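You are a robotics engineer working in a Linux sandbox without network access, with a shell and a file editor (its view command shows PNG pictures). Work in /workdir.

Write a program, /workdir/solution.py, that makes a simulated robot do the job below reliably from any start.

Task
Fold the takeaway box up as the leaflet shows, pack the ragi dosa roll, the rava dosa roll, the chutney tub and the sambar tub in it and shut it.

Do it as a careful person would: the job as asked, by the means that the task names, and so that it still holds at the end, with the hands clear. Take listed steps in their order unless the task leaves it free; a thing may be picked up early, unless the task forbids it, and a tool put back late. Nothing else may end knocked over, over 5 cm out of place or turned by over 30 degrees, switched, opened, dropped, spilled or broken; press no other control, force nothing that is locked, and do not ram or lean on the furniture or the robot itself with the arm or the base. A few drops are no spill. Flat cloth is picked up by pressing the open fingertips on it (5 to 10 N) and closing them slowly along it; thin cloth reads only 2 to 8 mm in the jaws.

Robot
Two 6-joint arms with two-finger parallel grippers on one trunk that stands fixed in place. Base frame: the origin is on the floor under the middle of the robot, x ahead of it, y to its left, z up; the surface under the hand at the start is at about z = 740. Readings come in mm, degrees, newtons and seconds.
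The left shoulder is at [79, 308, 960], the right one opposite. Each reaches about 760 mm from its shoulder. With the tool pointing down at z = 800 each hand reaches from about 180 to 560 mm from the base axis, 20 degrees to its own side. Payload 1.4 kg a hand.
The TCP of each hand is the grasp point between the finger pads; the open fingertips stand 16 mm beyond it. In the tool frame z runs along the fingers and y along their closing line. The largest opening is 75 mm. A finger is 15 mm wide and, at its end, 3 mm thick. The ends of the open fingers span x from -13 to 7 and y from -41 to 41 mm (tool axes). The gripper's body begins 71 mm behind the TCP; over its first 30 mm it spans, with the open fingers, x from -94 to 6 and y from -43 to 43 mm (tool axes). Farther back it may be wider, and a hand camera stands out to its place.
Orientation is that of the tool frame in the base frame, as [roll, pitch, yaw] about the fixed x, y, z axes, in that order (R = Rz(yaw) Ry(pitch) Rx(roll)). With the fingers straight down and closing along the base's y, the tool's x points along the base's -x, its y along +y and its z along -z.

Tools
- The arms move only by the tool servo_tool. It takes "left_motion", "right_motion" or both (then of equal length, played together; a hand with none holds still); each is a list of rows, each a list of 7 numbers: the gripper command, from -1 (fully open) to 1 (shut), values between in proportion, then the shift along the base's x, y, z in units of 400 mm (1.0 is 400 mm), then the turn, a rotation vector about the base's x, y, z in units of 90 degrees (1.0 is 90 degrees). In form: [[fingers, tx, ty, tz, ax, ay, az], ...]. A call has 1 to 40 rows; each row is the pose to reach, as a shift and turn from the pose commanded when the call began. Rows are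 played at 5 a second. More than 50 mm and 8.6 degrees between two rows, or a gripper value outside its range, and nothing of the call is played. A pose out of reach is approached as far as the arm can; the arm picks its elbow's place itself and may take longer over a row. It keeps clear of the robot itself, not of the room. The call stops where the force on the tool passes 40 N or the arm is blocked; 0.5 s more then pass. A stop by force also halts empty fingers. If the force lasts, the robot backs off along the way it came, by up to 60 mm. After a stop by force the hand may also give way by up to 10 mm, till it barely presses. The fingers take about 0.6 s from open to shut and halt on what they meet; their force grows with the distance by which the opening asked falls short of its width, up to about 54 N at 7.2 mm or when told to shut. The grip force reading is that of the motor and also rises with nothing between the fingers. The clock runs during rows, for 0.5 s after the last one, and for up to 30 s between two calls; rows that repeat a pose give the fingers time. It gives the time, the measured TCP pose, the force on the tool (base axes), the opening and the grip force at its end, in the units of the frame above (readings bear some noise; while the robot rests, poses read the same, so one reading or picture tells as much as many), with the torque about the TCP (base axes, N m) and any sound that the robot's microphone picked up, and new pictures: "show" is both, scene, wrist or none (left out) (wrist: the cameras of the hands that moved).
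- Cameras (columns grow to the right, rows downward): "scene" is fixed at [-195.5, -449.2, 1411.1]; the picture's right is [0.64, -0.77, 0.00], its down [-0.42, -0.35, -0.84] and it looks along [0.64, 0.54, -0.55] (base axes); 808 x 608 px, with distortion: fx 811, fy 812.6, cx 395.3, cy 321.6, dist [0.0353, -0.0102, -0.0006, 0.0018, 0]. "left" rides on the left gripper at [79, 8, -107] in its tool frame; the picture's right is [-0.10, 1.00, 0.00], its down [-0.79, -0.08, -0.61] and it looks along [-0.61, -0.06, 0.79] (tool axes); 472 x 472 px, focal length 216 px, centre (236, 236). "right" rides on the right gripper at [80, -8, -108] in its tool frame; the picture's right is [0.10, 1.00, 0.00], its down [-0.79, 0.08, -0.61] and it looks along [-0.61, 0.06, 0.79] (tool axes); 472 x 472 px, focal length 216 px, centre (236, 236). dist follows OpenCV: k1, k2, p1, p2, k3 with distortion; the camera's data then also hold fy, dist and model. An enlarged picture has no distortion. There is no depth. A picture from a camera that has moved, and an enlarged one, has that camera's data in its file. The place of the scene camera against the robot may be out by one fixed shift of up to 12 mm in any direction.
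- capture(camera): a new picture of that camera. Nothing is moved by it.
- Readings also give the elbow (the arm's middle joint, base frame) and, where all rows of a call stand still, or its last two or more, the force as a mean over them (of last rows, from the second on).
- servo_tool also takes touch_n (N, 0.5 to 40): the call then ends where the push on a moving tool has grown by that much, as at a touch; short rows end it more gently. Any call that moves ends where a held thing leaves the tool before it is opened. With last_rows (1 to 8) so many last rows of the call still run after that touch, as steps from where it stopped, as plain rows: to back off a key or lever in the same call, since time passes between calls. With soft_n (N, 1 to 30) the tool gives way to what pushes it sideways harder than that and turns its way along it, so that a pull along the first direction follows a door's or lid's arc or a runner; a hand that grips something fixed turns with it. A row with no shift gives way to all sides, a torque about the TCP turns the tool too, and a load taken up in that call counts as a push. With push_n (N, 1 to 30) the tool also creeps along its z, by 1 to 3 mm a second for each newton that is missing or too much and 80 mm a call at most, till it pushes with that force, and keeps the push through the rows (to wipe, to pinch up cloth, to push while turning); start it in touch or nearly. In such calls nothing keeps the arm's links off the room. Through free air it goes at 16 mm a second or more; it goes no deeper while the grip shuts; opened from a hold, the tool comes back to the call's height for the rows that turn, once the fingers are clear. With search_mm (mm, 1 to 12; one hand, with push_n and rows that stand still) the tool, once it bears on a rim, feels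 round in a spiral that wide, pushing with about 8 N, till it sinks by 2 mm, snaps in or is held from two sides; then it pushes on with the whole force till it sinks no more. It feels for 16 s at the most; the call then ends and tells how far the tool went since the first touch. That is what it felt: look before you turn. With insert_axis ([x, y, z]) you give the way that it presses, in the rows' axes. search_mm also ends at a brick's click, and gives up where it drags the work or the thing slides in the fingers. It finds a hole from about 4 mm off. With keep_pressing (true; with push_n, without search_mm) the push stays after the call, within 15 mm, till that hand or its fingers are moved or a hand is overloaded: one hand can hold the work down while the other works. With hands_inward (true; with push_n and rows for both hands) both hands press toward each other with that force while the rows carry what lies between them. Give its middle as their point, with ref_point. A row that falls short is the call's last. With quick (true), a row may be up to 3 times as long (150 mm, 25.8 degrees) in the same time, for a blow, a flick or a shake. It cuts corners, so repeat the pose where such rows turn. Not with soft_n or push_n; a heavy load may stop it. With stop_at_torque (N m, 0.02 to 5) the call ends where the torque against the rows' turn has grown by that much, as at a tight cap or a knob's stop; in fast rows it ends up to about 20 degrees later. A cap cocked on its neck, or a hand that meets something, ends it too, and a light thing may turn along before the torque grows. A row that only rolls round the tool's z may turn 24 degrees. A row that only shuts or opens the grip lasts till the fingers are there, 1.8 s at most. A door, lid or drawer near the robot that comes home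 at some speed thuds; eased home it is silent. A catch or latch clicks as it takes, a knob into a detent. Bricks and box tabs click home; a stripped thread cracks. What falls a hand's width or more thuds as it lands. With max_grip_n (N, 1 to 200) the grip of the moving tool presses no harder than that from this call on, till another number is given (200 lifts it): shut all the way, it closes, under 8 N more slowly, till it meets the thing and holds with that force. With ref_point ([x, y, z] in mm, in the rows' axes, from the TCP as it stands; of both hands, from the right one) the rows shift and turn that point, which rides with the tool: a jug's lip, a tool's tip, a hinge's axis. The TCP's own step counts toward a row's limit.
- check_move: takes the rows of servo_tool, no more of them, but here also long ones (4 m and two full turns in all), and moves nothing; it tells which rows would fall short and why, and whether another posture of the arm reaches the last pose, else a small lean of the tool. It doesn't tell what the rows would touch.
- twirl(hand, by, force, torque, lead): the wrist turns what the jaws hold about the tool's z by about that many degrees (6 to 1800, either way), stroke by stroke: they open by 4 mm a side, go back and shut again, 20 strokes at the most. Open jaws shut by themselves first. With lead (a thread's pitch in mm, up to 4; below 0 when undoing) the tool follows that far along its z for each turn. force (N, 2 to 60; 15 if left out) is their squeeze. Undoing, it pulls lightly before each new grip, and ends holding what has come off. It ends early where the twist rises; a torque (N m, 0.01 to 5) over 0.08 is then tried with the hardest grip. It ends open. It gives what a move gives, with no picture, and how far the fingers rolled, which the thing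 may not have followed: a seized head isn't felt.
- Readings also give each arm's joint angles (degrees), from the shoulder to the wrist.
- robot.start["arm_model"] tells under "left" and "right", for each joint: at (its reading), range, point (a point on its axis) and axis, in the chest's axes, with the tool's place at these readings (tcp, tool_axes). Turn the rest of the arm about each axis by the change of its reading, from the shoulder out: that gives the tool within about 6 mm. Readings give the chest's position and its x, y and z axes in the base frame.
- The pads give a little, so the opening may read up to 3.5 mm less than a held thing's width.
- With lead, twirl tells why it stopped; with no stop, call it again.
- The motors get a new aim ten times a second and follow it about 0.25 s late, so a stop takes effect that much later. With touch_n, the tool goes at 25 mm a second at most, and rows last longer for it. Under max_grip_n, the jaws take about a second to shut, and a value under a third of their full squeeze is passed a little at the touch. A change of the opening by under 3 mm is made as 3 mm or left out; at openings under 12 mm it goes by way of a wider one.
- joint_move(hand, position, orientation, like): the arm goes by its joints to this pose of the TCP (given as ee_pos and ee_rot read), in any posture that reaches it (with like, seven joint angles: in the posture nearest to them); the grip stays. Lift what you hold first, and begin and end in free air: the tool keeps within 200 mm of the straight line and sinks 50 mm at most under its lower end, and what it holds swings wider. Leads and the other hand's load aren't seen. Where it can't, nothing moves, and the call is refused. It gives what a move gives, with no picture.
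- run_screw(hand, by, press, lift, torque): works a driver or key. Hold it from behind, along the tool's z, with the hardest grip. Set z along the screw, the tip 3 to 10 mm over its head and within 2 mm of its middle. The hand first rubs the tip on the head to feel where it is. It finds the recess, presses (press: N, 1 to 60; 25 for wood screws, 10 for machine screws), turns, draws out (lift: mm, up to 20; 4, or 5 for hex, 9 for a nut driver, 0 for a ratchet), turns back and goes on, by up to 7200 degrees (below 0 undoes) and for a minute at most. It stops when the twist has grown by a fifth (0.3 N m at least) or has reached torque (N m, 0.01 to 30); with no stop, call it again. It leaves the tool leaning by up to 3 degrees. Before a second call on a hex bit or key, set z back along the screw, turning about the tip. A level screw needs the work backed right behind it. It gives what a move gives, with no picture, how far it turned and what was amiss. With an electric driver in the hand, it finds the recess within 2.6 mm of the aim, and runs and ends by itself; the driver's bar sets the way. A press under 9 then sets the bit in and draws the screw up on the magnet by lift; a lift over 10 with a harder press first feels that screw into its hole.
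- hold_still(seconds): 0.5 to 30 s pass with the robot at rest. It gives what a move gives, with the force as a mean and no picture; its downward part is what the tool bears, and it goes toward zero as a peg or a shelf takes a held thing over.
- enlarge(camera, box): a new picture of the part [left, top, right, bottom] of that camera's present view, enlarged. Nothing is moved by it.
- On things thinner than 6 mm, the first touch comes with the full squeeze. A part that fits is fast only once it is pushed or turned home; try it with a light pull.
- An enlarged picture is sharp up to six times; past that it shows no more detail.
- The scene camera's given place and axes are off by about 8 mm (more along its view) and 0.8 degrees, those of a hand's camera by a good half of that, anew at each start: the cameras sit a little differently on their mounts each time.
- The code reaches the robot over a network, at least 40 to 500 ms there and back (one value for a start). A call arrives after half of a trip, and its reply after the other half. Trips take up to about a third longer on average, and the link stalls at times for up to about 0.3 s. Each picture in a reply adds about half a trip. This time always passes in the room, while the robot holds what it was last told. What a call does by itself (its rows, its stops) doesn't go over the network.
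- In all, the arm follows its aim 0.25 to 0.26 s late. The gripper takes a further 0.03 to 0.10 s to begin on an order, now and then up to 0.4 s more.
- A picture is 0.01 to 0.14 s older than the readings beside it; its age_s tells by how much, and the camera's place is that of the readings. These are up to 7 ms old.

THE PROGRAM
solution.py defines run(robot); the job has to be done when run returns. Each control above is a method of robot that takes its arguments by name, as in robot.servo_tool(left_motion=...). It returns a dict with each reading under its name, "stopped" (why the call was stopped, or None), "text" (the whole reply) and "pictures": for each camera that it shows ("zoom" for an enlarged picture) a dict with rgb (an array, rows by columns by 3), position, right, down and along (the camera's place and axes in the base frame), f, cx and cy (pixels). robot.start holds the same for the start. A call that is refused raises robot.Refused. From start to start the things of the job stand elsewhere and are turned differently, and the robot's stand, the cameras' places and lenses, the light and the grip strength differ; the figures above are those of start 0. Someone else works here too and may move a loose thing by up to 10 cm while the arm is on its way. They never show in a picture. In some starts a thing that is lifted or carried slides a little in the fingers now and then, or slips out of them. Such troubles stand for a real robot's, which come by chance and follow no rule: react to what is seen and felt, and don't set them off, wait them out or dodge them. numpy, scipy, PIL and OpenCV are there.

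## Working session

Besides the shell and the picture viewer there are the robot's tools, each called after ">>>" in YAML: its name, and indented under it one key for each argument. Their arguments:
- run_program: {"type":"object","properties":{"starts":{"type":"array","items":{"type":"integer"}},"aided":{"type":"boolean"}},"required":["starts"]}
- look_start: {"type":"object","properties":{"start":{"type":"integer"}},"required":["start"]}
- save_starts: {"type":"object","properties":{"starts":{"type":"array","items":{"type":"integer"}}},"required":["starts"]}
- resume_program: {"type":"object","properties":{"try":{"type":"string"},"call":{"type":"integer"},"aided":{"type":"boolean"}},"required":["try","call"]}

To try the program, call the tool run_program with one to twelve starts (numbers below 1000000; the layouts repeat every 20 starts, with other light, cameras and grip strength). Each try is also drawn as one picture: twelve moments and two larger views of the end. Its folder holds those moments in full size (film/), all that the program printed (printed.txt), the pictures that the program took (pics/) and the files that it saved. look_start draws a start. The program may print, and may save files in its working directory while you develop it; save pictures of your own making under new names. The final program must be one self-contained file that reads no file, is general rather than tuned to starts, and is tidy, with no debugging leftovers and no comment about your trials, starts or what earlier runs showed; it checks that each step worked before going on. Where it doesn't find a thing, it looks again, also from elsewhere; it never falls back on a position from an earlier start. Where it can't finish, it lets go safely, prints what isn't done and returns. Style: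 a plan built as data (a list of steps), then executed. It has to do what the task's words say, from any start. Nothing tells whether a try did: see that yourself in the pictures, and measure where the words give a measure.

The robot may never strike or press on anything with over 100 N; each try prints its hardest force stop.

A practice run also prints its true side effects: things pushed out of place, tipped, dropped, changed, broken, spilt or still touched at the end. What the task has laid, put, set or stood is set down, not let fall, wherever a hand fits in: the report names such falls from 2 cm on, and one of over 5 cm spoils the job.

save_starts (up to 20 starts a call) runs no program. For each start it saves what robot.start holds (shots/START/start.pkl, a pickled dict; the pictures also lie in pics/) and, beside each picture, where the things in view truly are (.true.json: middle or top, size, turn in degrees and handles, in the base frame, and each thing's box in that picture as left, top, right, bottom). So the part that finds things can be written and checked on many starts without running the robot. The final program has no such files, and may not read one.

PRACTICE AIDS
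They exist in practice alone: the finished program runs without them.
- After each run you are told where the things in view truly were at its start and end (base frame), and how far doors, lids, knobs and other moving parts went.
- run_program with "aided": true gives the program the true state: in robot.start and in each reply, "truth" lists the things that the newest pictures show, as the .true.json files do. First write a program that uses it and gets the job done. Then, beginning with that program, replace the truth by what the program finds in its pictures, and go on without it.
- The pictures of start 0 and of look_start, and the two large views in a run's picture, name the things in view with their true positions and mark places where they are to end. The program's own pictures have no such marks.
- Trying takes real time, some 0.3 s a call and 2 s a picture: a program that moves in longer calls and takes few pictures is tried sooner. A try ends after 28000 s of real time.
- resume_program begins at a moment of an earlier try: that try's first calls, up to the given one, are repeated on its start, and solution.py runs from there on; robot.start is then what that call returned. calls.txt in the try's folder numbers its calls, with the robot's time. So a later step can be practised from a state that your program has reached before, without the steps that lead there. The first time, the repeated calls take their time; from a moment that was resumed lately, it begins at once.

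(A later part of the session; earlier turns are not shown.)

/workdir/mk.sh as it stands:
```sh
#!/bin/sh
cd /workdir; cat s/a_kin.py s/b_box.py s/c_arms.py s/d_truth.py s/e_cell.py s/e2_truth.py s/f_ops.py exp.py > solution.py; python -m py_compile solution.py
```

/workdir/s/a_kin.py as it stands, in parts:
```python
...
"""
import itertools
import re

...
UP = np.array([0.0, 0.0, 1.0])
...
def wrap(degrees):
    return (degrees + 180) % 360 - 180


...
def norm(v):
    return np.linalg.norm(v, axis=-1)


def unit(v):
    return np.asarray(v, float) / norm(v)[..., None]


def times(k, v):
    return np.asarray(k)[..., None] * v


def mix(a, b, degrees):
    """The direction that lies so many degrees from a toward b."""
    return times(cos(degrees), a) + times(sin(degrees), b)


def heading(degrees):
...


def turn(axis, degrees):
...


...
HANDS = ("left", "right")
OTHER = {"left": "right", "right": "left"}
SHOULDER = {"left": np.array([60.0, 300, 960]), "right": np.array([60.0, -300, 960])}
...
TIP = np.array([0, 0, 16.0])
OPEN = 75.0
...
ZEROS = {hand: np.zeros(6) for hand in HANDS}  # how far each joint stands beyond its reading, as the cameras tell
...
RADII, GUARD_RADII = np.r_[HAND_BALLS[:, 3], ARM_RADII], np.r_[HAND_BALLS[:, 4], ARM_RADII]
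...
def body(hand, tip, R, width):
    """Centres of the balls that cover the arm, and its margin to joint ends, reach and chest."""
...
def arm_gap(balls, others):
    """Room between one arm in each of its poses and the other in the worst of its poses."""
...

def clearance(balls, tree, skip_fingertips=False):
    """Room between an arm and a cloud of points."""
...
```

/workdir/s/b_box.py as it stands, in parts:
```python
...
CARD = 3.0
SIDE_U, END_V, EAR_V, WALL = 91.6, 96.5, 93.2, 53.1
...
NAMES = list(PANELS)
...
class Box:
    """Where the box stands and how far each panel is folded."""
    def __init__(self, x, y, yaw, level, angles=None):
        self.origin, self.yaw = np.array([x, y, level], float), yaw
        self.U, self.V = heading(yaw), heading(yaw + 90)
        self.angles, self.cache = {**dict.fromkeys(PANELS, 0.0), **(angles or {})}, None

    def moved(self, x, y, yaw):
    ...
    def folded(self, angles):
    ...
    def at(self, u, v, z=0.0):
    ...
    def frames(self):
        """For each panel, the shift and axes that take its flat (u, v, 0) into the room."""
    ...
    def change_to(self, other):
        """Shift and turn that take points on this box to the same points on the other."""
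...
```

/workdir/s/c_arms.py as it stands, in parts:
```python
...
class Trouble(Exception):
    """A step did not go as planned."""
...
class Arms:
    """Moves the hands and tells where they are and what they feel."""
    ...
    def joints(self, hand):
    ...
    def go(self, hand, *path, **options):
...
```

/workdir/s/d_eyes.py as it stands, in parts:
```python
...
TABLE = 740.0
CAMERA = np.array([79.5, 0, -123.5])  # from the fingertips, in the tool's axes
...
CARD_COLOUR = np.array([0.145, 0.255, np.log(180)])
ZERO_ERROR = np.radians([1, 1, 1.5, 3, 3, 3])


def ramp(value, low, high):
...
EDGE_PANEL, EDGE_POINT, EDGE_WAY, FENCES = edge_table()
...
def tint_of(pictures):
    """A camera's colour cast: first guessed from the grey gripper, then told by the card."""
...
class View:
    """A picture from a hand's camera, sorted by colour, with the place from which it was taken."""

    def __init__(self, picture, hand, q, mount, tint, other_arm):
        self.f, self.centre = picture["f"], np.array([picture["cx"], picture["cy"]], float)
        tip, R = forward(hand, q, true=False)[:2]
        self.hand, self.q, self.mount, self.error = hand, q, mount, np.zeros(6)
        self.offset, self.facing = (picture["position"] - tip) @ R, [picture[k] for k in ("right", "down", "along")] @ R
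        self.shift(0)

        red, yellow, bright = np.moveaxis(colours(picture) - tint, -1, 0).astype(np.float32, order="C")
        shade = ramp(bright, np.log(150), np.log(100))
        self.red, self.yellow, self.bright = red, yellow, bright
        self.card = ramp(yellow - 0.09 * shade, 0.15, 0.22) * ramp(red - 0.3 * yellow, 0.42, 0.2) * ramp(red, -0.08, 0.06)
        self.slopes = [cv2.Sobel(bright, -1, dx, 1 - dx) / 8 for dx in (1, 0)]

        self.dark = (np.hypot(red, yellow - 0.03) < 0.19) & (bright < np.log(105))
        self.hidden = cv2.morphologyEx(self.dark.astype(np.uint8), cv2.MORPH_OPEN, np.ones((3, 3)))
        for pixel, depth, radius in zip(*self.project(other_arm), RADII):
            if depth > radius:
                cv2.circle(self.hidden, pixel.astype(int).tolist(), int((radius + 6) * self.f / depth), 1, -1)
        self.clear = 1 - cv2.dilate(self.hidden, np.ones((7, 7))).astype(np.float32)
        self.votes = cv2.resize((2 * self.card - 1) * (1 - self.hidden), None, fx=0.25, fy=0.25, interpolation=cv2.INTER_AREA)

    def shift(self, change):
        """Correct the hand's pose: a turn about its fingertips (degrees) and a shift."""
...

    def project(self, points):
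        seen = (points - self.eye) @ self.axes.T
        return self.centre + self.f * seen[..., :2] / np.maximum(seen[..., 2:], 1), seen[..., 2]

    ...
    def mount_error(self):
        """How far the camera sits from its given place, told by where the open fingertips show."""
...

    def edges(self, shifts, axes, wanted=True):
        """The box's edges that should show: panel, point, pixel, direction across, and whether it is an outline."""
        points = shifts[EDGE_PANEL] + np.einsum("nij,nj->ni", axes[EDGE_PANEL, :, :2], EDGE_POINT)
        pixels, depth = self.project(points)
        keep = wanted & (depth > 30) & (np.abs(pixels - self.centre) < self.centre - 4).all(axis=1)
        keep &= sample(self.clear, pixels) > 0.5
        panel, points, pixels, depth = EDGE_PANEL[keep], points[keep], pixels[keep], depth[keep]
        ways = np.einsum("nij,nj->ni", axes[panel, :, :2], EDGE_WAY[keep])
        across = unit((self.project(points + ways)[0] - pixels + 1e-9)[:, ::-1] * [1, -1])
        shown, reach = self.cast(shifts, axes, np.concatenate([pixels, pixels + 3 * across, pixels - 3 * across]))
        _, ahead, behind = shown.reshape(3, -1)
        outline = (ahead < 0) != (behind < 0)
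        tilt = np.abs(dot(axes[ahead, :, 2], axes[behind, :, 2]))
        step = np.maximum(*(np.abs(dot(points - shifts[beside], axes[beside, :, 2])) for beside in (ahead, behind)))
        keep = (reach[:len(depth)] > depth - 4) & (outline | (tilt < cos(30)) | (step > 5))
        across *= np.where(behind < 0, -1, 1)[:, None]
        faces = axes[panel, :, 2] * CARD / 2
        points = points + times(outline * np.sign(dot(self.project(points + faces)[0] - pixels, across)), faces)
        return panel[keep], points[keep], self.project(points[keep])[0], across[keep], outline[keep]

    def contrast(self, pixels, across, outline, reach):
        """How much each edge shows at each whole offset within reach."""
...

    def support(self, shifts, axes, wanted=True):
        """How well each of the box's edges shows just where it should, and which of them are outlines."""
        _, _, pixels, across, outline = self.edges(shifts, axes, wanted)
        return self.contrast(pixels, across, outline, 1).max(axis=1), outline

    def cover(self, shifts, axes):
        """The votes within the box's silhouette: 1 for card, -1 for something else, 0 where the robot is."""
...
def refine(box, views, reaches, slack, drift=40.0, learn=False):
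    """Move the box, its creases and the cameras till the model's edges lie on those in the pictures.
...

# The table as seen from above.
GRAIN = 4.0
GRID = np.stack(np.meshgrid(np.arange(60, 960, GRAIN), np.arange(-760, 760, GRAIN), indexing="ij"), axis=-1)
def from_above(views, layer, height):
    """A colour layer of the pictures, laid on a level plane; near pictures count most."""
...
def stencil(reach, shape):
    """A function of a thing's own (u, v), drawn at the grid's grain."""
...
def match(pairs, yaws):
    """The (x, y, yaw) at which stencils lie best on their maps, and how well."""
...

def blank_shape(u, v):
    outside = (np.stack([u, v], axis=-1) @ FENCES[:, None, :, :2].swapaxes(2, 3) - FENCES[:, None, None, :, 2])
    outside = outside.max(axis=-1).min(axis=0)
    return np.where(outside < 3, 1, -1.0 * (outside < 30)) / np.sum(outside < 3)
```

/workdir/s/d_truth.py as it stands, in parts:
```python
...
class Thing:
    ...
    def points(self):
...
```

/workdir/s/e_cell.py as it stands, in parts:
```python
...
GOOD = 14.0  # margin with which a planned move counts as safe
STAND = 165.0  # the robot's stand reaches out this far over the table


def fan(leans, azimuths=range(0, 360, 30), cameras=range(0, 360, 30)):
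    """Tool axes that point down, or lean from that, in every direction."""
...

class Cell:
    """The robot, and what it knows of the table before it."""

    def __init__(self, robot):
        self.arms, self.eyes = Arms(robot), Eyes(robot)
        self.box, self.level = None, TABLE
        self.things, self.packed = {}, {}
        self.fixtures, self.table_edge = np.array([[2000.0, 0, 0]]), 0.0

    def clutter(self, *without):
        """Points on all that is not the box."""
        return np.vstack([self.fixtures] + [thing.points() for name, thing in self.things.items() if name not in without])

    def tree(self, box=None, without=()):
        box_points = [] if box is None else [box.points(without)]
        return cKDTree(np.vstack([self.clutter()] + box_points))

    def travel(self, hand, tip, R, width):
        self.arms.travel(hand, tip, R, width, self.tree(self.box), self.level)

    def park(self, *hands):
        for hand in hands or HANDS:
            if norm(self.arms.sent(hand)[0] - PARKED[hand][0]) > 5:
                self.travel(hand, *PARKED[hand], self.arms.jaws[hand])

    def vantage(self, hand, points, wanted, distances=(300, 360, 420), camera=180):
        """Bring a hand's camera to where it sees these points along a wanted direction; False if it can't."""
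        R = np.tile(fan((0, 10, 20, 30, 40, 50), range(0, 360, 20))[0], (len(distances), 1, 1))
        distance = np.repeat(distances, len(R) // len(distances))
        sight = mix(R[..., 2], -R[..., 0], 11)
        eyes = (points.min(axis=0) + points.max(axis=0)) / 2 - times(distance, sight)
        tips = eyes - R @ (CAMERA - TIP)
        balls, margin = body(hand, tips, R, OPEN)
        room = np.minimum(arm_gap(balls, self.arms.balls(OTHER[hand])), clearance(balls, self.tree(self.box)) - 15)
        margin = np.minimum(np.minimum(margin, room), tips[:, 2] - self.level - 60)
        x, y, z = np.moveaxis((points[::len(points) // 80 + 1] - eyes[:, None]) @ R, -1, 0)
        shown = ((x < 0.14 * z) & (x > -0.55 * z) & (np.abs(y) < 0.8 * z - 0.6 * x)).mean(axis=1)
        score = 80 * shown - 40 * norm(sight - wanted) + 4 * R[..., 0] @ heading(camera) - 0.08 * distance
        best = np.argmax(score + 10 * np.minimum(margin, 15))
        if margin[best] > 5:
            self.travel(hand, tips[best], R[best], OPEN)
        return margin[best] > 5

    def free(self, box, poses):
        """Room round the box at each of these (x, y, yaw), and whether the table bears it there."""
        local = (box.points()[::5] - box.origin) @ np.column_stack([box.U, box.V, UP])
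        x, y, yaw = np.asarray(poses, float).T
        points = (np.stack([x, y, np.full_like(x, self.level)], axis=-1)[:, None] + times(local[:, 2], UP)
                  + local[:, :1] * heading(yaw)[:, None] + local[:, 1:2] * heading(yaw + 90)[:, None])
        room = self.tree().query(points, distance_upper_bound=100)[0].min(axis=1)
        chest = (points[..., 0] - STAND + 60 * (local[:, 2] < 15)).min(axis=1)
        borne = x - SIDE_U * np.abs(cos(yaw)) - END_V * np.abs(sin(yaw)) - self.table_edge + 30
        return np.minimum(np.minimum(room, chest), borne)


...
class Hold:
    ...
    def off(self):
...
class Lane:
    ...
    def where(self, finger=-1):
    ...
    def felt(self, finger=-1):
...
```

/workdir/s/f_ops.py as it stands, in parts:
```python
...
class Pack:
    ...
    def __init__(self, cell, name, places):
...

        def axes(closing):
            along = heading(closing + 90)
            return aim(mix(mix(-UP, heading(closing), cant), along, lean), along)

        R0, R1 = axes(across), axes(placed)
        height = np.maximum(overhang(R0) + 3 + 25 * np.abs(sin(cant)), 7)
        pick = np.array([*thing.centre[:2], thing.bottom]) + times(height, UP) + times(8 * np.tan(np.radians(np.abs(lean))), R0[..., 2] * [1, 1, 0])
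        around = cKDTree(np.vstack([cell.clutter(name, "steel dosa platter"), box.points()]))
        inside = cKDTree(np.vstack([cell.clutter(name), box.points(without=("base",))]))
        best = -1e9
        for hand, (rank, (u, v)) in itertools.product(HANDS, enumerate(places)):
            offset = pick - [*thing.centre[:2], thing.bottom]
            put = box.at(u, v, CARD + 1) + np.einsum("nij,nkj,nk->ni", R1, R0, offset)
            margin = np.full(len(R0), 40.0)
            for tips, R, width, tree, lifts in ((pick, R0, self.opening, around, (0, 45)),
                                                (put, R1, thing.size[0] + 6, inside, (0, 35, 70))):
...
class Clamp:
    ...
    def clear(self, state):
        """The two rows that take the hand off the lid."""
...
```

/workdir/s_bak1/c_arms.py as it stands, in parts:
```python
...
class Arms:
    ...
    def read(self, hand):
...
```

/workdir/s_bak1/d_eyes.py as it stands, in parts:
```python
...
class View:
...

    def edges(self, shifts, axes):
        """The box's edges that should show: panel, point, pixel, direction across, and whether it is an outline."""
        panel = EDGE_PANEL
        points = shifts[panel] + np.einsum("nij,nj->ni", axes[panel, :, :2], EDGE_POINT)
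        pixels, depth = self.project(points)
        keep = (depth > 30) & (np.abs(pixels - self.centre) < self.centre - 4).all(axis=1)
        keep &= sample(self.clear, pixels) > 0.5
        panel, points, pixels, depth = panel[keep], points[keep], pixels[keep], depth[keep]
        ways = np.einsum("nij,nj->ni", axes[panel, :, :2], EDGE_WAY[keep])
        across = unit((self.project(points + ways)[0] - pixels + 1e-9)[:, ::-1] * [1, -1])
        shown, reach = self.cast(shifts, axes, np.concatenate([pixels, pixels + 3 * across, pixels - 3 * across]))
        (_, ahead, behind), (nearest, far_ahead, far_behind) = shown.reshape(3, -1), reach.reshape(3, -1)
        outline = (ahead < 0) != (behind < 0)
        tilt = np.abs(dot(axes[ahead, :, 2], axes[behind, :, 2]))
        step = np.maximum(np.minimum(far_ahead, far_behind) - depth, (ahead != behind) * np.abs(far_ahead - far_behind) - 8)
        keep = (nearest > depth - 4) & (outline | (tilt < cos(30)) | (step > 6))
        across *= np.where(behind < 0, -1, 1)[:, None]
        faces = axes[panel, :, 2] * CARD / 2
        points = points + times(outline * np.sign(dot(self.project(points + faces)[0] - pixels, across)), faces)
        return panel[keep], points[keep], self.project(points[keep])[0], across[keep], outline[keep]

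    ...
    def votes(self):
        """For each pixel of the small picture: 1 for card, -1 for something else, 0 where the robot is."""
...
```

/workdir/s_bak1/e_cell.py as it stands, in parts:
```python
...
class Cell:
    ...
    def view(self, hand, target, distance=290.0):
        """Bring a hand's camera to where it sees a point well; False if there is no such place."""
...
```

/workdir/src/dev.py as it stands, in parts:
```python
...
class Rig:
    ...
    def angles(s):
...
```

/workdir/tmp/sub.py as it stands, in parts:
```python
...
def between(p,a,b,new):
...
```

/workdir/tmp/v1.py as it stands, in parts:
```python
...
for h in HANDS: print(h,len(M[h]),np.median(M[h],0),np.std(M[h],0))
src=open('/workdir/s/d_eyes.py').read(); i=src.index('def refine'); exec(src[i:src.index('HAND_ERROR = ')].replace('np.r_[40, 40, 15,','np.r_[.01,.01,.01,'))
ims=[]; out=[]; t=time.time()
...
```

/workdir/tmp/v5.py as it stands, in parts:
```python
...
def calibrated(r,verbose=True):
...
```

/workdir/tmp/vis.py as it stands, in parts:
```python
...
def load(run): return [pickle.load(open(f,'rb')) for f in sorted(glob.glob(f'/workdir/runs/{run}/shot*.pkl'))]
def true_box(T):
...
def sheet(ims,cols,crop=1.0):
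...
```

View /workdir/tmp/m.png

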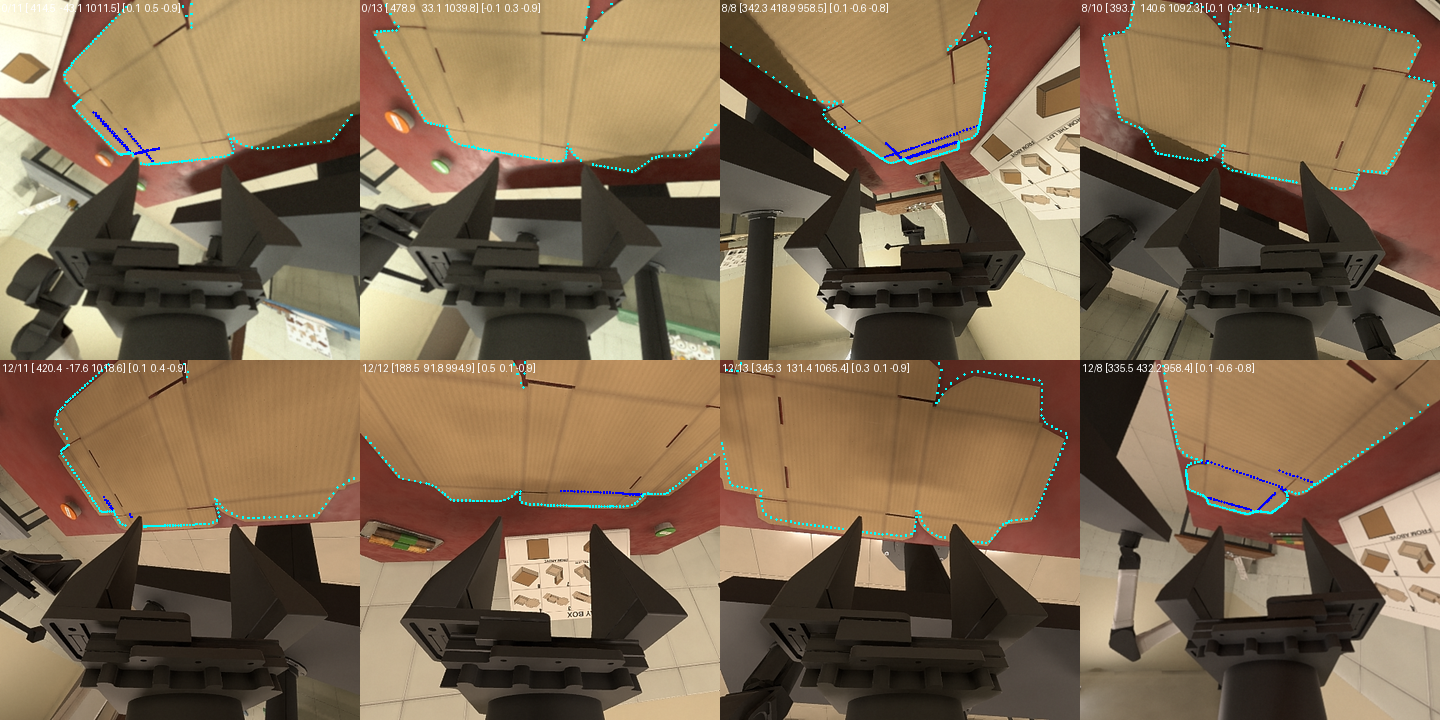

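```bash
cd /workdir && python3 - <<'E'
import sys; sys.path.insert(0,'tmp'); from sub import *
f='s/d_eyes.py'
sub(f,'''        self.red, self.yellow, self.bright = red, yellow, bright
''','''        self.red, self.yellow = red, yellow
''')
sub(f,'''    def project(self, points):''','''    def like(self, colour):
        red, yellow, red_spread, yellow_spread = COLOURS[colour]
        return ramp(np.hypot((self.red - red) / red_spread, (self.yellow - yellow) / yellow_spread), 1.3, 0.7)

    def project(self, points):''')
sub(f,'''ZERO_ERROR = np.radians([1, 1, 1.5, 3, 3, 3])
''','''ZERO_ERROR = np.radians([0.7, 0.8, 1, 2.5, 2.5, 4])
COLOURS = {"table": (0.6, 0.1, 0.25, 0.22), "green": (-0.5, 0.8, 0.35, 0.5), "orange": (0.6, 1.1, 0.25, 0.5),
           "golden": (0.31, 0.62, 0.17, 0.22), "brown": (0.235, 0.235, 0.065, 0.09), "steel": (0.05, 0.11, 0.09, 0.1)}
''')
t=open(f).read()
t=t[:t.index('def blank_shape')]+'''def inside_less_round(inside, round_):
    return inside / inside.sum() - round_ / round_.sum()


def blank_shape(u, v):
    beyond = np.stack([u, v], axis=-1) @ FENCES[:, None, :, :2].swapaxes(2, 3) - FENCES[:, None, None, :, 2]
    beyond = beyond.max(axis=-1).min(axis=0)
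    return inside_less_round(beyond < 3, (beyond >= 3) & (beyond < 30))


def lid_shape(u, v):
    return inside_less_round(np.abs(np.hypot(u, v) - 21) < 6, np.abs(np.hypot(u, v) - 36) < 5)


def band_shape(u, v):
    return inside_less_round((np.abs(u) < 15) & (np.abs(v) < 15), np.abs(np.hypot(u, v) - 30) < 6)


def roll_shape(u, v):
    beyond = np.maximum(np.abs(u) - 16, np.abs(v) - 70)
    return inside_less_round((beyond < -1) & (np.abs(v) > 22), np.abs(beyond - 8) < 5)


def platter_shape(u, v):
    beyond = np.maximum(np.abs(u) - 62, np.abs(v) - 92)
    return inside_less_round(beyond < 0, np.abs(beyond - 12) < 9)


ROLL, TUB, PLATTER = (32, 140, 25), (56, 56, 28), (125, 185, 8)
# name: size, height at which it shows, and the colours that it shows, each with its weight and shape
LOOKS = {
    "ragi dosa roll": (ROLL, 16, [("green", 0.5, band_shape), ("brown", 0.5, roll_shape)]),
    "rava dosa roll": (ROLL, 16, [("green", 0.5, band_shape), ("golden", 0.5, roll_shape)]),
    "chutney tub": (TUB, 28, [("green", 1, lid_shape)]),
    "sambar tub": (TUB, 28, [("orange", 1, lid_shape)]),
    "platter": (PLATTER, 6, [("table", -0.7, platter_shape), ("steel", 0.6, platter_shape)]),
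}


class Thing:
    """A roll, a tub or the platter: where it lies; a roll's length is square to its yaw."""

    def __init__(self, name, x, y, yaw, bottom):
        self.size, self.yaw, self.foot = np.array(LOOKS[name][0], float), yaw, np.array([x, y, bottom])
        local = np.array(list(itertools.product(*(np.linspace(-s / 2, s / 2, int(s / 12) + 2) for s in self.size))))
        if "tub" in name:
            local[:, :2] *= np.minimum(1, self.size[0] / 2 / (norm(local[:, :2]) + 1e-6))[:, None]
        self.points = self.foot + UP * self.size[2] / 2 + local @ turn(UP, yaw).T


def spot(name, views):
    """Where the pictures show a thing, as (x, y, yaw), and how surely."""
    size, height, marks = LOOKS[name]
    pairs = [(weight * from_above(views, lambda view: view.like(colour), TABLE + height), stencil(size[1] * 0.6 + 25, shape))
             for colour, weight, shape in marks]
    pose, score = match(pairs, [0] if size is TUB else range(0, 180, 8))
    return match(pairs, pose[2] + np.arange(-6, 6.1, 1.5)) if size is not TUB else (pose, score)


def read_table(views, taken):
    """The x of the table's near edge, and points on whatever stands up behind the things that are known."""
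    table = from_above(views, lambda view: view.like("table"), TABLE) > 0.4
    table = cv2.morphologyEx(table.astype(np.uint8), cv2.MORPH_OPEN, np.ones((3, 3)))
    labels, stats = cv2.connectedComponentsWithStats(table)[1:3]
    table = table * (stats[labels, cv2.CC_STAT_AREA] > 1500)
    top = cv2.fillConvexPoly(np.zeros_like(table), cv2.convexHull(cv2.findNonZero(table)), 1)
    edge = GRID[np.argmax(top.sum(axis=1) > 0.6 * top.sum(axis=1).max()), 0, 0]
    strange = cv2.erode(top, np.ones((9, 9))) & (1 - table) & (GRID[..., 0] > edge + 250)
    strange = cv2.morphologyEx(strange & (cKDTree(taken[:, :2]).query(GRID)[0] > 14), cv2.MORPH_OPEN, np.ones((9, 9)))
    columns = np.nonzero(strange.any(axis=0))[0][::3]
    foot = np.c_[GRID[np.argmax(strange[:, columns], axis=0), columns], np.full(len(columns), TABLE)]
    return edge, np.vstack([foot + rise * np.array([0.3, 0, 1]) for rise in range(0, 300, 15)])
'''
open(f,'w').write(t)
E
cat > tmp/v6.py <<'E'
__name__='x'
exec(open('/workdir/tmp/v5.py').read())
ims=[]
for r in (0,8,10,12,15):
    V,box,T=calibrated(r,False); tb=true_box(T); sh,spin=box.change_to(tb); t=time.time(); th={}; out=[]
    for n in LOOKS:
        p,sc=spot(n,V[:8]); th[n]=Thing(n,*p,TABLE); tt=T.get(n if n!='platter' else 'steel dosa platter')
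        out.append(f"{n[:4]} {sc:.2f} "+(f"{(spin@th[n].foot+sh-tt['centre'])[:2]} {wrap(2*(p[2]+tb.yaw-box.yaw-tt['yaw']))/2*('tub' not in n):.0f}" if tt else str(p)))
    edge,fix=read_table(V[:8],np.vstack([box.points()]+[x.points for x in th.values()]))
    print(r,' | '.join(out),edge,len(fix),round(time.time()-t,1))
    rgb=np.dstack([from_above(V[:8],lambda v:v.rgb[...,c],740) for c in range(3)]).astype(np.uint8)
    rgb=cv2.resize(rgb,None,fx=2,fy=2)
    for P,col in [(fix[:len(fix)//20],(0,255,255))]+[(x.points,(0,0,255)) for x in th.values()]:
        for q in (P[:,:2]-GRID[0,0])/2: cv2.circle(rgb,(int(q[1]),int(q[0])),1,col,-1)
    rgb[int((edge-60)/2),::3]=255
    ims.append(Image.fromarray(rgb[::-1,::-1]).resize((532,315),Image.LANCZOS))
sheet(ims,3)
E
python3 tmp/v6.py
```

```text
0 ragi 0.76 [ 5.9 -0.5] 1 | rava 0.79 [ 5.1 -0.1] -1 | chut 0.79 [-4.6 -2.8] -0 | samb 0.61 [-3.4 -2.2] 0 | plat 0.88 [5.1 0. ] 1 152.0 780 1.2
8 ragi 0.79 [-0.3 -4.8] -0 | rava 0.79 [-0.5 -3.6] -1 | chut 0.81 [ 0.7 -0.5] 0 | samb 0.61 [ 1.3 -1.2] 0 | plat 0.94 [-1.8 -0.8] -0 156.0 740 1.3
10 ragi 0.78 [ 9.1 -3.4] -1 | rava 0.82 [ 8.4 -5. ] -1 | chut 0.74 [-0.7  0.6] -0 | samb 0.31 [-1.6 -0.1] 0 | plat 0.88 [-2.4 -0.7] -0 288.0 760 1.2
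12 ragi 0.62 [9.4 0.3] 2 | rava 0.60 [8.8 2.8] -2 | chut 0.64 [-1.6 -3.9] -0 | samb 0.71 [ 1.2 -0.2] 0 | plat 0.73 [ 687.7 -268.4  132.5] 232.0 780 1.2
15 ragi 0.90 [ 1.4 -4.9] -0 | rava 0.82 [ 0.9 -5.3] -0 | chut 0.83 [ 1.  -0.8] -0 | samb 0.50 [-3.1 -1.5] 0 | plat 0.93 [-4.7  0.5] 0 160.0 760 1.3
```

View /workdir/tmp/m.png

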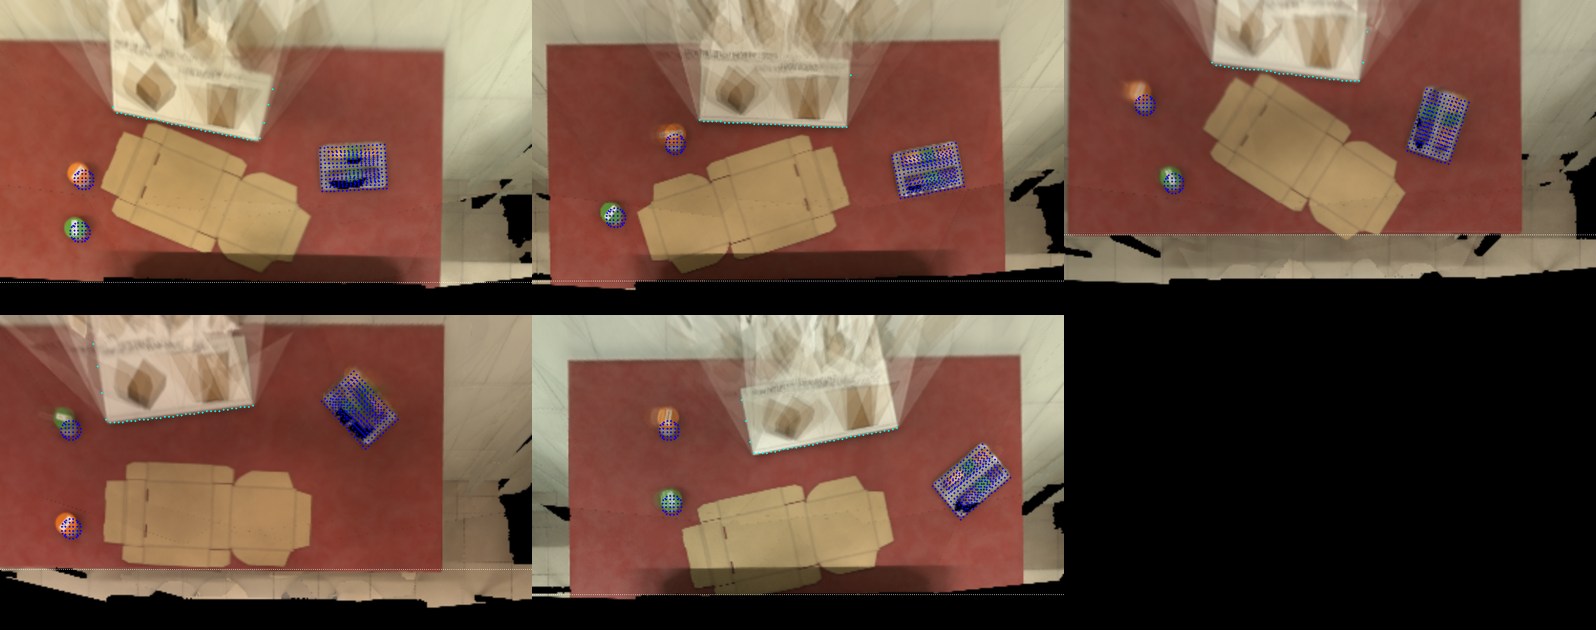

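```bash
cd /workdir && python3 - <<'E'
import sys; sys.path.insert(0,'tmp'); from sub import *
f='s/d_eyes.py'
sub(f,'"orange": (0.6, 1.1, 0.25, 0.5)','"orange": (0.56, 0.95, 0.22, 0.58)')
sub(f,'(ROLL, 16, [("green", 0.5, band_shape), ("brown"','(ROLL, 21, [("green", 0.5, band_shape), ("brown"')
sub(f,'(ROLL, 16, [("green", 0.5, band_shape), ("golden"','(ROLL, 21, [("green", 0.5, band_shape), ("golden"')
sub(f,'def __init__(self, picture, hand, q, mount, tint, other_arm):','def __init__(self, picture, hand, q, other_arm, tint, mount):')
sub(f,'''        self.dark = (np.hypot(red, yellow - 0.03) < 0.19) & (bright < np.log(105))
        self.hidden = cv2.morphologyEx(self.dark.astype(np.uint8), cv2.MORPH_OPEN, np.ones((3, 3)))
        for pixel, depth, radius in zip(*self.project(other_arm), RADII):
            if depth > radius:
                cv2.circle(self.hidden, pixel.astype(int).tolist(), int((radius + 6) * self.f / depth), 1, -1)
''','''        self.dark = (np.hypot(red, yellow - 0.03) < 0.19) & (bright < np.log(105))
        self.hidden = cv2.morphologyEx(self.dark.astype(np.uint8), cv2.MORPH_OPEN, np.ones((3, 3)))
        self.hide(other_arm, RADII + 6)

    def hide(self, centres, radii):
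        """Leave out what these balls cover."""
        for pixel, depth, radius in np.broadcast(*self.project(centres)[0].T, self.project(centres)[1], radii):
            pass
''')
between(f,'''        for pixel, depth, radius in np.broadcast(''','''        self.clear = 1 -''','''        for pixel, depth, radius in zip(*self.project(centres), np.resize(radii, len(centres))):
            if depth > radius:
                cv2.circle(self.hidden, pixel.astype(int).tolist(), int(radius * self.f / depth), 1, -1)
''')
sub(f,'''    def support(self, shifts, axes, wanted=True):
        """How well each of the box's edges shows just where it should, and which of them are outlines."""
        _, _, pixels, across, outline = self.edges(shifts, axes, wanted)
        return self.contrast(pixels, across, outline, 1).max(axis=1), outline
''','''    def support(self, shifts, axes):
        """How well each of the box's edges shows just where it should, and which of them are outlines."""
        _, _, pixels, across, outline = self.edges(shifts, axes)
        return (self.contrast(pixels, across, outline, 2) * [0.8, 1, 1, 1, 0.8]).max(axis=1), outline
''')
sub(f,'def edges(self, shifts, axes, wanted=True):','def edges(self, shifts, axes):')
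sub(f,'keep = wanted & (depth > 30)','keep = (depth > 30)')
sub(f,'''# The table as seen from above.
''','''def overlap(box, views):
    return sum(view.cover(*box.frames()).sum() for view in views)


def likeness(box, views):
    return overlap(box, views) + sum(3 * np.sum(view.support(*box.frames())[0] - 0.35) for view in views)


def fits(box, view):
    """How well a picture bears the box out, from 0 to 1; a picture that shows none of it says nothing against it."""
    votes, (support, outline) = view.cover(*box.frames()), view.support(*box.frames())
    return min((votes.sum() + 40) / (np.abs(votes).sum() + 40), (support[outline].sum() + 8) / (outline.sum() + 8))


def slide(box, views):
    """Shift and turn the box, in ever smaller steps, till it covers the most card."""
    for step in np.repeat((48, 24, 12, 6), 3):
        moves = np.array(list(itertools.product((0, -step, step), repeat=3))) * [1, 1, 0.25]
        box = max((box.moved(*box.place + move) for move in moves), key=lambda box: overlap(box, views))
    return box


def scan(box, views, loose):
    """Try the loose creases at all their angles. loose: groups of {crease: angles} that are tried together."""
    for group in loose:
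        options = [box] + [box.folded(dict(zip(group, angles))) for angles in itertools.product(*group.values())]
        options[1:] = sorted(options[1:], key=lambda box: -overlap(box, views))[:60]
        box = options[np.argmax([likeness(option, views) + 6 * (option is box) for option in options])]
    return box


def find_again(box, views, loose):
    """The box as the pictures show it, from a guess of its place and its creases."""
    slack = {**dict.fromkeys(NAMES, 2.0), **{name: 10.0 for group in loose for name in group}}
    scanned, found = scan(box, views, loose), []
    for guess in (box, scanned, slide(box, views), slide(scanned, views)):
        for view in views:
            view.shift(-view.error)
        guess = scan(refine(guess, views, (14, 10, 7, 5), slack), views, loose)
        guess = refine(guess, views, (8, 5, 4, 3), slack)
        found.append((likeness(guess, views), guess))
    return refine(max(found, key=lambda pair: pair[0])[1], views, (4, 3, 3), slack)


# The table as seen from above.
''')
f='s/b_box.py'
sub(f,"        self.origin, self.yaw = np.array([x, y, level], float), yaw\n","        self.origin, self.yaw, self.place = np.array([x, y, level], float), yaw, np.array([x, y, yaw], float)\n")
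f='s/e_cell.py'
between(f,'''class Cell:''','''    def tree(self''','''class Cell:
    """The robot, and what it knows of the table before it."""

    def __init__(self, robot):
        self.robot, self.arms = robot, Arms(robot)
        self.box, self.level, self.table_edge = None, TABLE, 0.0
        self.things, self.packed = {}, {}  # those on the table, and the (u, v, turn) of those in the box
        self.fixtures = np.array(list(itertools.product([UNSEEN], range(-700, 701, 20), TABLE + np.arange(0, 360, 20))))
        self.cameras = {}  # each hand's tint and mount

    def contents(self):
        box = self.box
        return {name: Thing(name, *box.at(u, v)[:2], box.yaw + yaw, TABLE + CARD) for name, (u, v, yaw) in self.packed.items()}

    def clutter(self, *without):
        """Points on all that is neither the box nor in it."""
        return np.vstack([self.fixtures] + [thing.points for name, thing in self.things.items() if name not in without])

''')
sub(f,'''STAND = 165.0  # the robot's stand reaches out this far over the table
''','''STAND = 165.0  # the robot's stand reaches out this far over the table
UNSEEN = 530.0  # the hands go no farther out before the table has been seen
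SURE = 0.6  # how well a picture has to bear the box out
''')
sub(f,'eyes = (points.min(axis=0) + points.max(axis=0)) / 2 - times(distance, sight)\n        tips = eyes - R @ (CAMERA - TIP)','eyes = (points.min(axis=0) + points.max(axis=0)) / 2 - times(distance, sight)\n        tips = eyes - R @ CAMERA')
sub(f,'''    def free(self, box, poses):''','''    def picture(self, hand):
        self.arms.reading = self.robot.capture(camera=hand)
        return self.arms.reading["pictures"][hand], hand, self.arms.joints(hand), self.arms.balls(OTHER[hand])

    def look(self, hand):
        return View(*self.picture(hand), *self.cameras[hand])

    def sweep(self, offset=0):
        """Pictures of the whole table."""
        pictures = []
        for hand, s in zip(HANDS, (1, -1)):
            self.park(OTHER[hand])
            for x, y in ((560, 430 + offset), (290, 430 + offset), (290, 110 + offset), (560, 110 + offset)):
                row = np.linspace([x, s * y - 300, TABLE], [x, s * y + 300, TABLE], 21)
                if self.vantage(hand, row, unit(row[10] - [230, s * (0.8 * y + 30), 1120]), (340 + 0.2 * x,)):
                    pictures.append(self.picture(hand))
        self.park()
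        return pictures

    def explore(self, offset):
        """Find the blank, the things and the leaflet, and learn from the blank how cameras and joints are off."""
        self.box, pictures, views = None, self.sweep(offset), []
        for hand in HANDS:
            tint = tint_of([picture for picture, by, _, _ in pictures if by == hand])
            own = [picture for picture in pictures if picture[1] == hand]
            mounts = np.array([View(*picture, tint, np.zeros(3)).mount_error() for picture in own])
            self.cameras[hand] = tint, np.nan_to_num(np.ma.median(np.ma.masked_invalid(mounts), axis=0).filled(0))
            views += [View(*picture, *self.cameras[hand]) for picture in own]
        card = [(from_above(views, lambda view: view.card - 0.5, TABLE), stencil(420, blank_shape))]
        guess, found = match(card, range(0, 360, 5))[0], []
        for place in (guess, match(card, guess[2] + np.arange(150, 211, 5))[0]):
            box = calibrate(Box(*place, TABLE), views)
            found.append((likeness(box, views), box))
        self.box = calibrate(max(found, key=lambda pair: pair[0])[1], views)
        self.take_stock(views)
        for hand, s in zip(HANDS, (1, -1)):
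            for azimuth, camera in ((-90, 90), (-20, 270)):
                if self.vantage(hand, self.box.points(), mix(-UP, heading(s * azimuth), 35), (280, 320), s * camera):
                    views.append(self.look(hand))
            self.park(hand)
        self.box = calibrate(self.box, views)
        if min(fits(self.box, view) for view in views) < SURE:
            raise Trouble("the pictures do not agree on where the blank lies")
        self.take_stock(views)

    def take_stock(self, views):
        missing = [name for name in LOOKS if not self.spot(name, views)]
        known = np.vstack([self.box.points()] + [thing.points for thing in self.things.values()])
        self.table_edge, self.fixtures = read_table(views, known)
        if missing:
            raise Trouble(f"the {missing[0]} is not to be seen")

    def spot(self, name, views, least=0.3):
        """Note where the pictures show a thing, on the table or in the box; False if they don't."""
        place, score = spot(name, views)
        note("spot", name[:4], place, round(float(score), 2), quiet=True)
        if score < least:
            return False
        box, platter = self.box, self.things.get("platter")
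        u, v, _ = (np.r_[place[:2], TABLE] - box.origin) @ np.column_stack([box.U, box.V, UP])
        self.things.pop(name, None), self.packed.pop(name, None)
        if abs(u) < SIDE_U and abs(v) < END_V and box.angles["inner wall"] > 60:
            self.packed[name] = u, v, place[2] - box.yaw
        else:
            on_platter = name != "platter" and platter and norm(place[:2] - platter.foot[:2]) < 70
            self.things[name] = Thing(name, *place, TABLE + (4 if on_platter else 0))
        return True

    def survey(self, loose=()):
        """Look the box over from both sides, and from farther off if it is not as expected."""
        for distances, lean, groups in (((300, 360, 420), 30, loose), ((440,), 12, [*loose, *ALL_CREASES]), ((400,), 45, loose)):
            views = []
            for hand in HANDS:
                toward = unit((self.box.origin - SHOULDER[hand]) * [0.4, 1, 0])
                if self.vantage(hand, self.box.points(), mix(-UP, toward, lean), distances):
                    views.append(self.look(hand))
                self.park(hand)
            if self.box.angles["lid"] < 50:
                for name in [*self.things, *self.packed]:
                    self.spot(name, views, 0.55)
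                for view in views:
                    view.hide(np.vstack([thing.points for thing in self.contents().values()] or [view.eye]), 8)
            self.box = find_again(self.box, views, groups)
            note_box("survey", self, views)
            if views and min(fits(self.box, view) for view in views) > SURE:
                return
        raise Trouble("the box cannot be made out")

    def confirm(self, hand, *loose, held=None):
        """See from where a hand stands now just how the box lies to it."""
        view = self.look(hand)
        others = [thing.points for thing in self.contents().values() if self.box.angles["lid"] < 50]
        view.hide(np.vstack(others + [view.eye if held is None else held]), 10)
        box = refine(self.box, [view], (12, 9, 7, 5, 4, 3), dict.fromkeys(loose, 4.0), drift=10)
        note_box("confirm", self, [view], box)
        if fits(box, view) < SURE or norm(box.origin - self.box.origin) > 30:
            raise Trouble("the box is not where it was")
        self.box, self.arms.bias[hand] = box, view.error[3:]

    def retreat(self):
        """Let go, take both hands away from whatever they are at, and park them."""
        arms, tree = self.arms, self.tree(self.box)
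        for hand in sorted(HANDS, key=lambda hand: -arms.pose(hand)[0][2]):
            tip, R = arms.pose(hand)
            width = min(arms.width(hand) + 26 * (arms.width(hand) > arms.jaws[hand] + 0.8), OPEN)
            ways = unit([-R[:, 2], UP - R[:, 2], UP, *(UP + heading(a) for a in range(0, 360, 45))])
            balls, margin = body(hand, tip + times([[25], [50], [75]], ways), R * np.ones((3, len(ways), 1, 1)), width)
            room = np.minimum(clearance(balls, tree), arm_gap(balls, arms.balls(OTHER[hand]))).clip(max=25).mean(axis=0)
            if clearance(body(hand, tip, R, width)[0], tree) > 40 and tip[2] > self.level + 60:
                continue
            for way in ways[np.argsort(-room - 3 * np.minimum(margin.min(axis=0), 0) + np.arange(len(ways)).clip(max=3) * 2)][:4]:
                with contextlib.suppress(Trouble):
                    arms.go(hand, (arms.pose(hand)[0], R, width), step=15, rest=3, max_grip_n=200)
                    arms.go(hand, (tip + 75 * way,), step=15)
                    break
        for hand in HANDS * 2:
            with contextlib.suppress(Trouble):
                self.park(hand)

    def free(self, box, poses):''')
sub('s/a_kin.py','import itertools\n','import contextlib\nimport itertools\n')
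sub('s/d_eyes.py','''def overlap(box, views):''','''def calibrate(box, views):
    """Fit the box and the joints' zeros, afresh, to pictures from many postures."""
    for zeros in ZEROS.values():
        zeros[:] = 0
    for view in views:
        view.shift(-view.error)
    return refine(box, views, (24, 16, 16, 12, 12, 8, 8, 5, 4, 3, 3), {}, learn=True)


def overlap(box, views):''')
sub('s/d_eyes.py','''def scan(box, views, loose):''','''ANY_ANGLE = np.arange(-80, 161, 5)
FRONT_CREASES = {"front wall": range(0, 91, 10), "wall top": (0, 30, 55, 75, 90), "inner wall": (0, 30, 50, 70, 90)}
BACK_CREASES = {"back wall": range(0, 91, 6), "lid": range(-10, 96, 5)}
ALL_CREASES = [BACK_CREASES, FRONT_CREASES] + [{name: ANY_ANGLE} for name in NAMES[1:] if name not in {**BACK_CREASES, **FRONT_CREASES}]


def scan(box, views, loose):''')
E
cat > s/z_dev.py <<'E'
# development aids (not part of the final program)
import pickle
np.set_printoptions(precision=1, suppress=True, linewidth=200)
TRUTH, FRESH, SHOTS, LOG, DETAIL, CELLS = {}, set(), [], [], [], []
AB = lambda n: "".join(w[0] for w in n.split())


def absorb(reply):
    if "truth" in reply:
        FRESH.clear()
    for t in reply.get("truth", []):
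        n = t["name"].replace("takeaway box ", ""); TRUTH[n] = t; FRESH.add(n)


def note(*words, quiet=False):
    f = lambda w: f"{w:.0f}" if isinstance(w, float) and abs(w) > 1 else {AB(k): round(v) for k, v in w.items()} if isinstance(w, dict) else w
    line = " ".join(str(f(w)) for w in words)
    DETAIL.append(f"[{len(LOG) + len(SHOTS)} t={CELLS[-1].arms.reading['t']:.0f}] " + line)
    if not quiet:
        print(line)


def true_angles():
    return " ".join(f"{AB(n)}={t['now']:.0f}" for n, t in sorted(TRUTH.items()) if n in FRESH and "now" in t and abs(t["now"]) > 1.6)


def note_box(tag, cell, views, box=None):
    box, b = box or cell.box, TRUTH.get("takeaway box")
    miss = np.r_[box.origin[:2] - b["centre"][:2], wrap(box.yaw - b["yaw"])] if b else ""
    parts = [f"{AB(n)}={a:.0f}" + (f"({TRUTH[n]['now']:.0f})" if n in FRESH and abs(TRUTH[n]["now"] - a) > 3 else "")
             for n, a in box.angles.items() if n != "base" and (abs(a) > 3 or n in FRESH and abs(TRUTH[n]["now"]) > 3)]
    note(tag, box.place.round(), miss, [round(float(fits(box, v)), 2) for v in views], *([views[0].error] if tag == "confirm" else []), *parts, quiet=True)
    SHOTS[-1]["fit"] = (box.place, box.angles)


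def trace(lane, finger):
    note("   lane %.0f,%.0f F%.0f,%.0f" % (*lane.where(finger), *lane.felt(finger)), true_angles(), quiet=True)


_play, _picture, _init = Arms.play, Cell.picture, Cell.__init__
def _logged(self, rows, *a):
    reading = self.reading
    try:
        return _play(self, rows, *a)
    finally:
        absorb(self.reading)
        LOG.append((rows, {k: v for k, v in self.reading.items() if k not in ("pictures", "text")}))
def _shot(cell, hand):
    out = _picture(cell, hand); absorb(cell.arms.reading)
    SHOTS.append(dict(n=len(LOG) + len(SHOTS), args=out, lens=dict(cell.cameras), known=dict(TRUTH), fresh=set(FRESH), zeros={h: z.copy() for h, z in ZEROS.items()},
                      box=cell.box and (cell.box.place, cell.box.angles), packed=dict(cell.packed)))
    return out
def _made(cell, robot):
    _init(cell, robot); CELLS.append(cell); absorb(robot.start)
Arms.play, Cell.picture, Cell.__init__ = _logged, _shot, _made


def state(cell):
    return dict(box=cell.box and (cell.box.place, cell.box.angles), things={n: (*t.foot[:2], t.yaw, t.foot[2]) for n, t in cell.things.items()}, packed=dict(cell.packed),
                fixtures=cell.fixtures, table_edge=cell.table_edge, cameras=dict(cell.cameras), zeros={h: z.copy() for h, z in ZEROS.items()})
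def restore(cell, s):
    cell.box = Box(*s["box"][0], TABLE, s["box"][1]); cell.things = {n: Thing(n, *t) for n, t in s["things"].items()}
    cell.packed, cell.fixtures, cell.table_edge, cell.cameras = dict(s["packed"]), s["fixtures"], s["table_edge"], s["cameras"]
    for h in HANDS: ZEROS[h][:] = s["zeros"][h]
STATES = []
def note_state(cell, tag):
    STATES.append((len(LOG) + len(SHOTS), tag, state(cell)))


_run = run
def run(robot):
    try:
        _run(robot)
    finally:
        pickle.dump(LOG, open("log.pkl", "wb")); pickle.dump(SHOTS, open("shots.pkl", "wb")); pickle.dump(STATES, open("states.pkl", "wb"))
        open("detail.txt", "w").write("\n".join(DETAIL) + "\n")
E
cat runs/068_start0/calls.txt | head -3; python3 - <<'E'
import pickle
s=pickle.load(open('/workdir/runs/068_start0/shot001.pkl','rb')); print(s['reading'].keys())
E
grep -n "cell.angles\|TRUTH\|tell(" s/f_ops.py s/e_cell.py | cut -c1-110
```

```text
1 1.0 s servo_tool
2 2.1 s servo_tool
3 3.8 s servo_tool
dict_keys(['stopped', 't', 'left_ee_pos', 'left_ee_rot', 'left_wrist_force', 'left_ft_torque', 'left_width', 'left_finger_force', 'left_joint angles', 'left_elbow', 'right_ee_pos', 'right_ee_rot', 'right_wrist_force', 'right_ft_torque', 'right_width', 'right_finger_force', 'right_joint angles', 'right_elbow', "left joints allow a turn about the tool's z of", 'chest position', 'chest axes'])
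s/f_ops.py:241:        note(name, hand, self.states[0], self.states[-1], self.margin, cell.angles())
s/f_ops.py:243:        note("  top", arms.width(hand), cell.angles())
s/f_ops.py:413:            trace(lane, -1); note(cell.angles(), TRUTH["takeaway box"]["tilt"])
s/f_ops.py:580:            note(cell.angles(), TRUTH["takeaway box"]["centre"][:2], TRUTH["takeaway box"]["yaw
s/f_ops.py:673:        def tell(tag):
s/f_ops.py:674:            note(tag, cell.angles(), TRUTH["takeaway box"]["centre"][:2], *[((arms.pose(h)[0] -
s/f_ops.py:681:        tell("lid")
s/f_ops.py:689:            tell("in")
s/f_ops.py:691:        tell("off")
s/f_ops.py:693:        tell("home")
s/f_ops.py:696:        tell("free")
```

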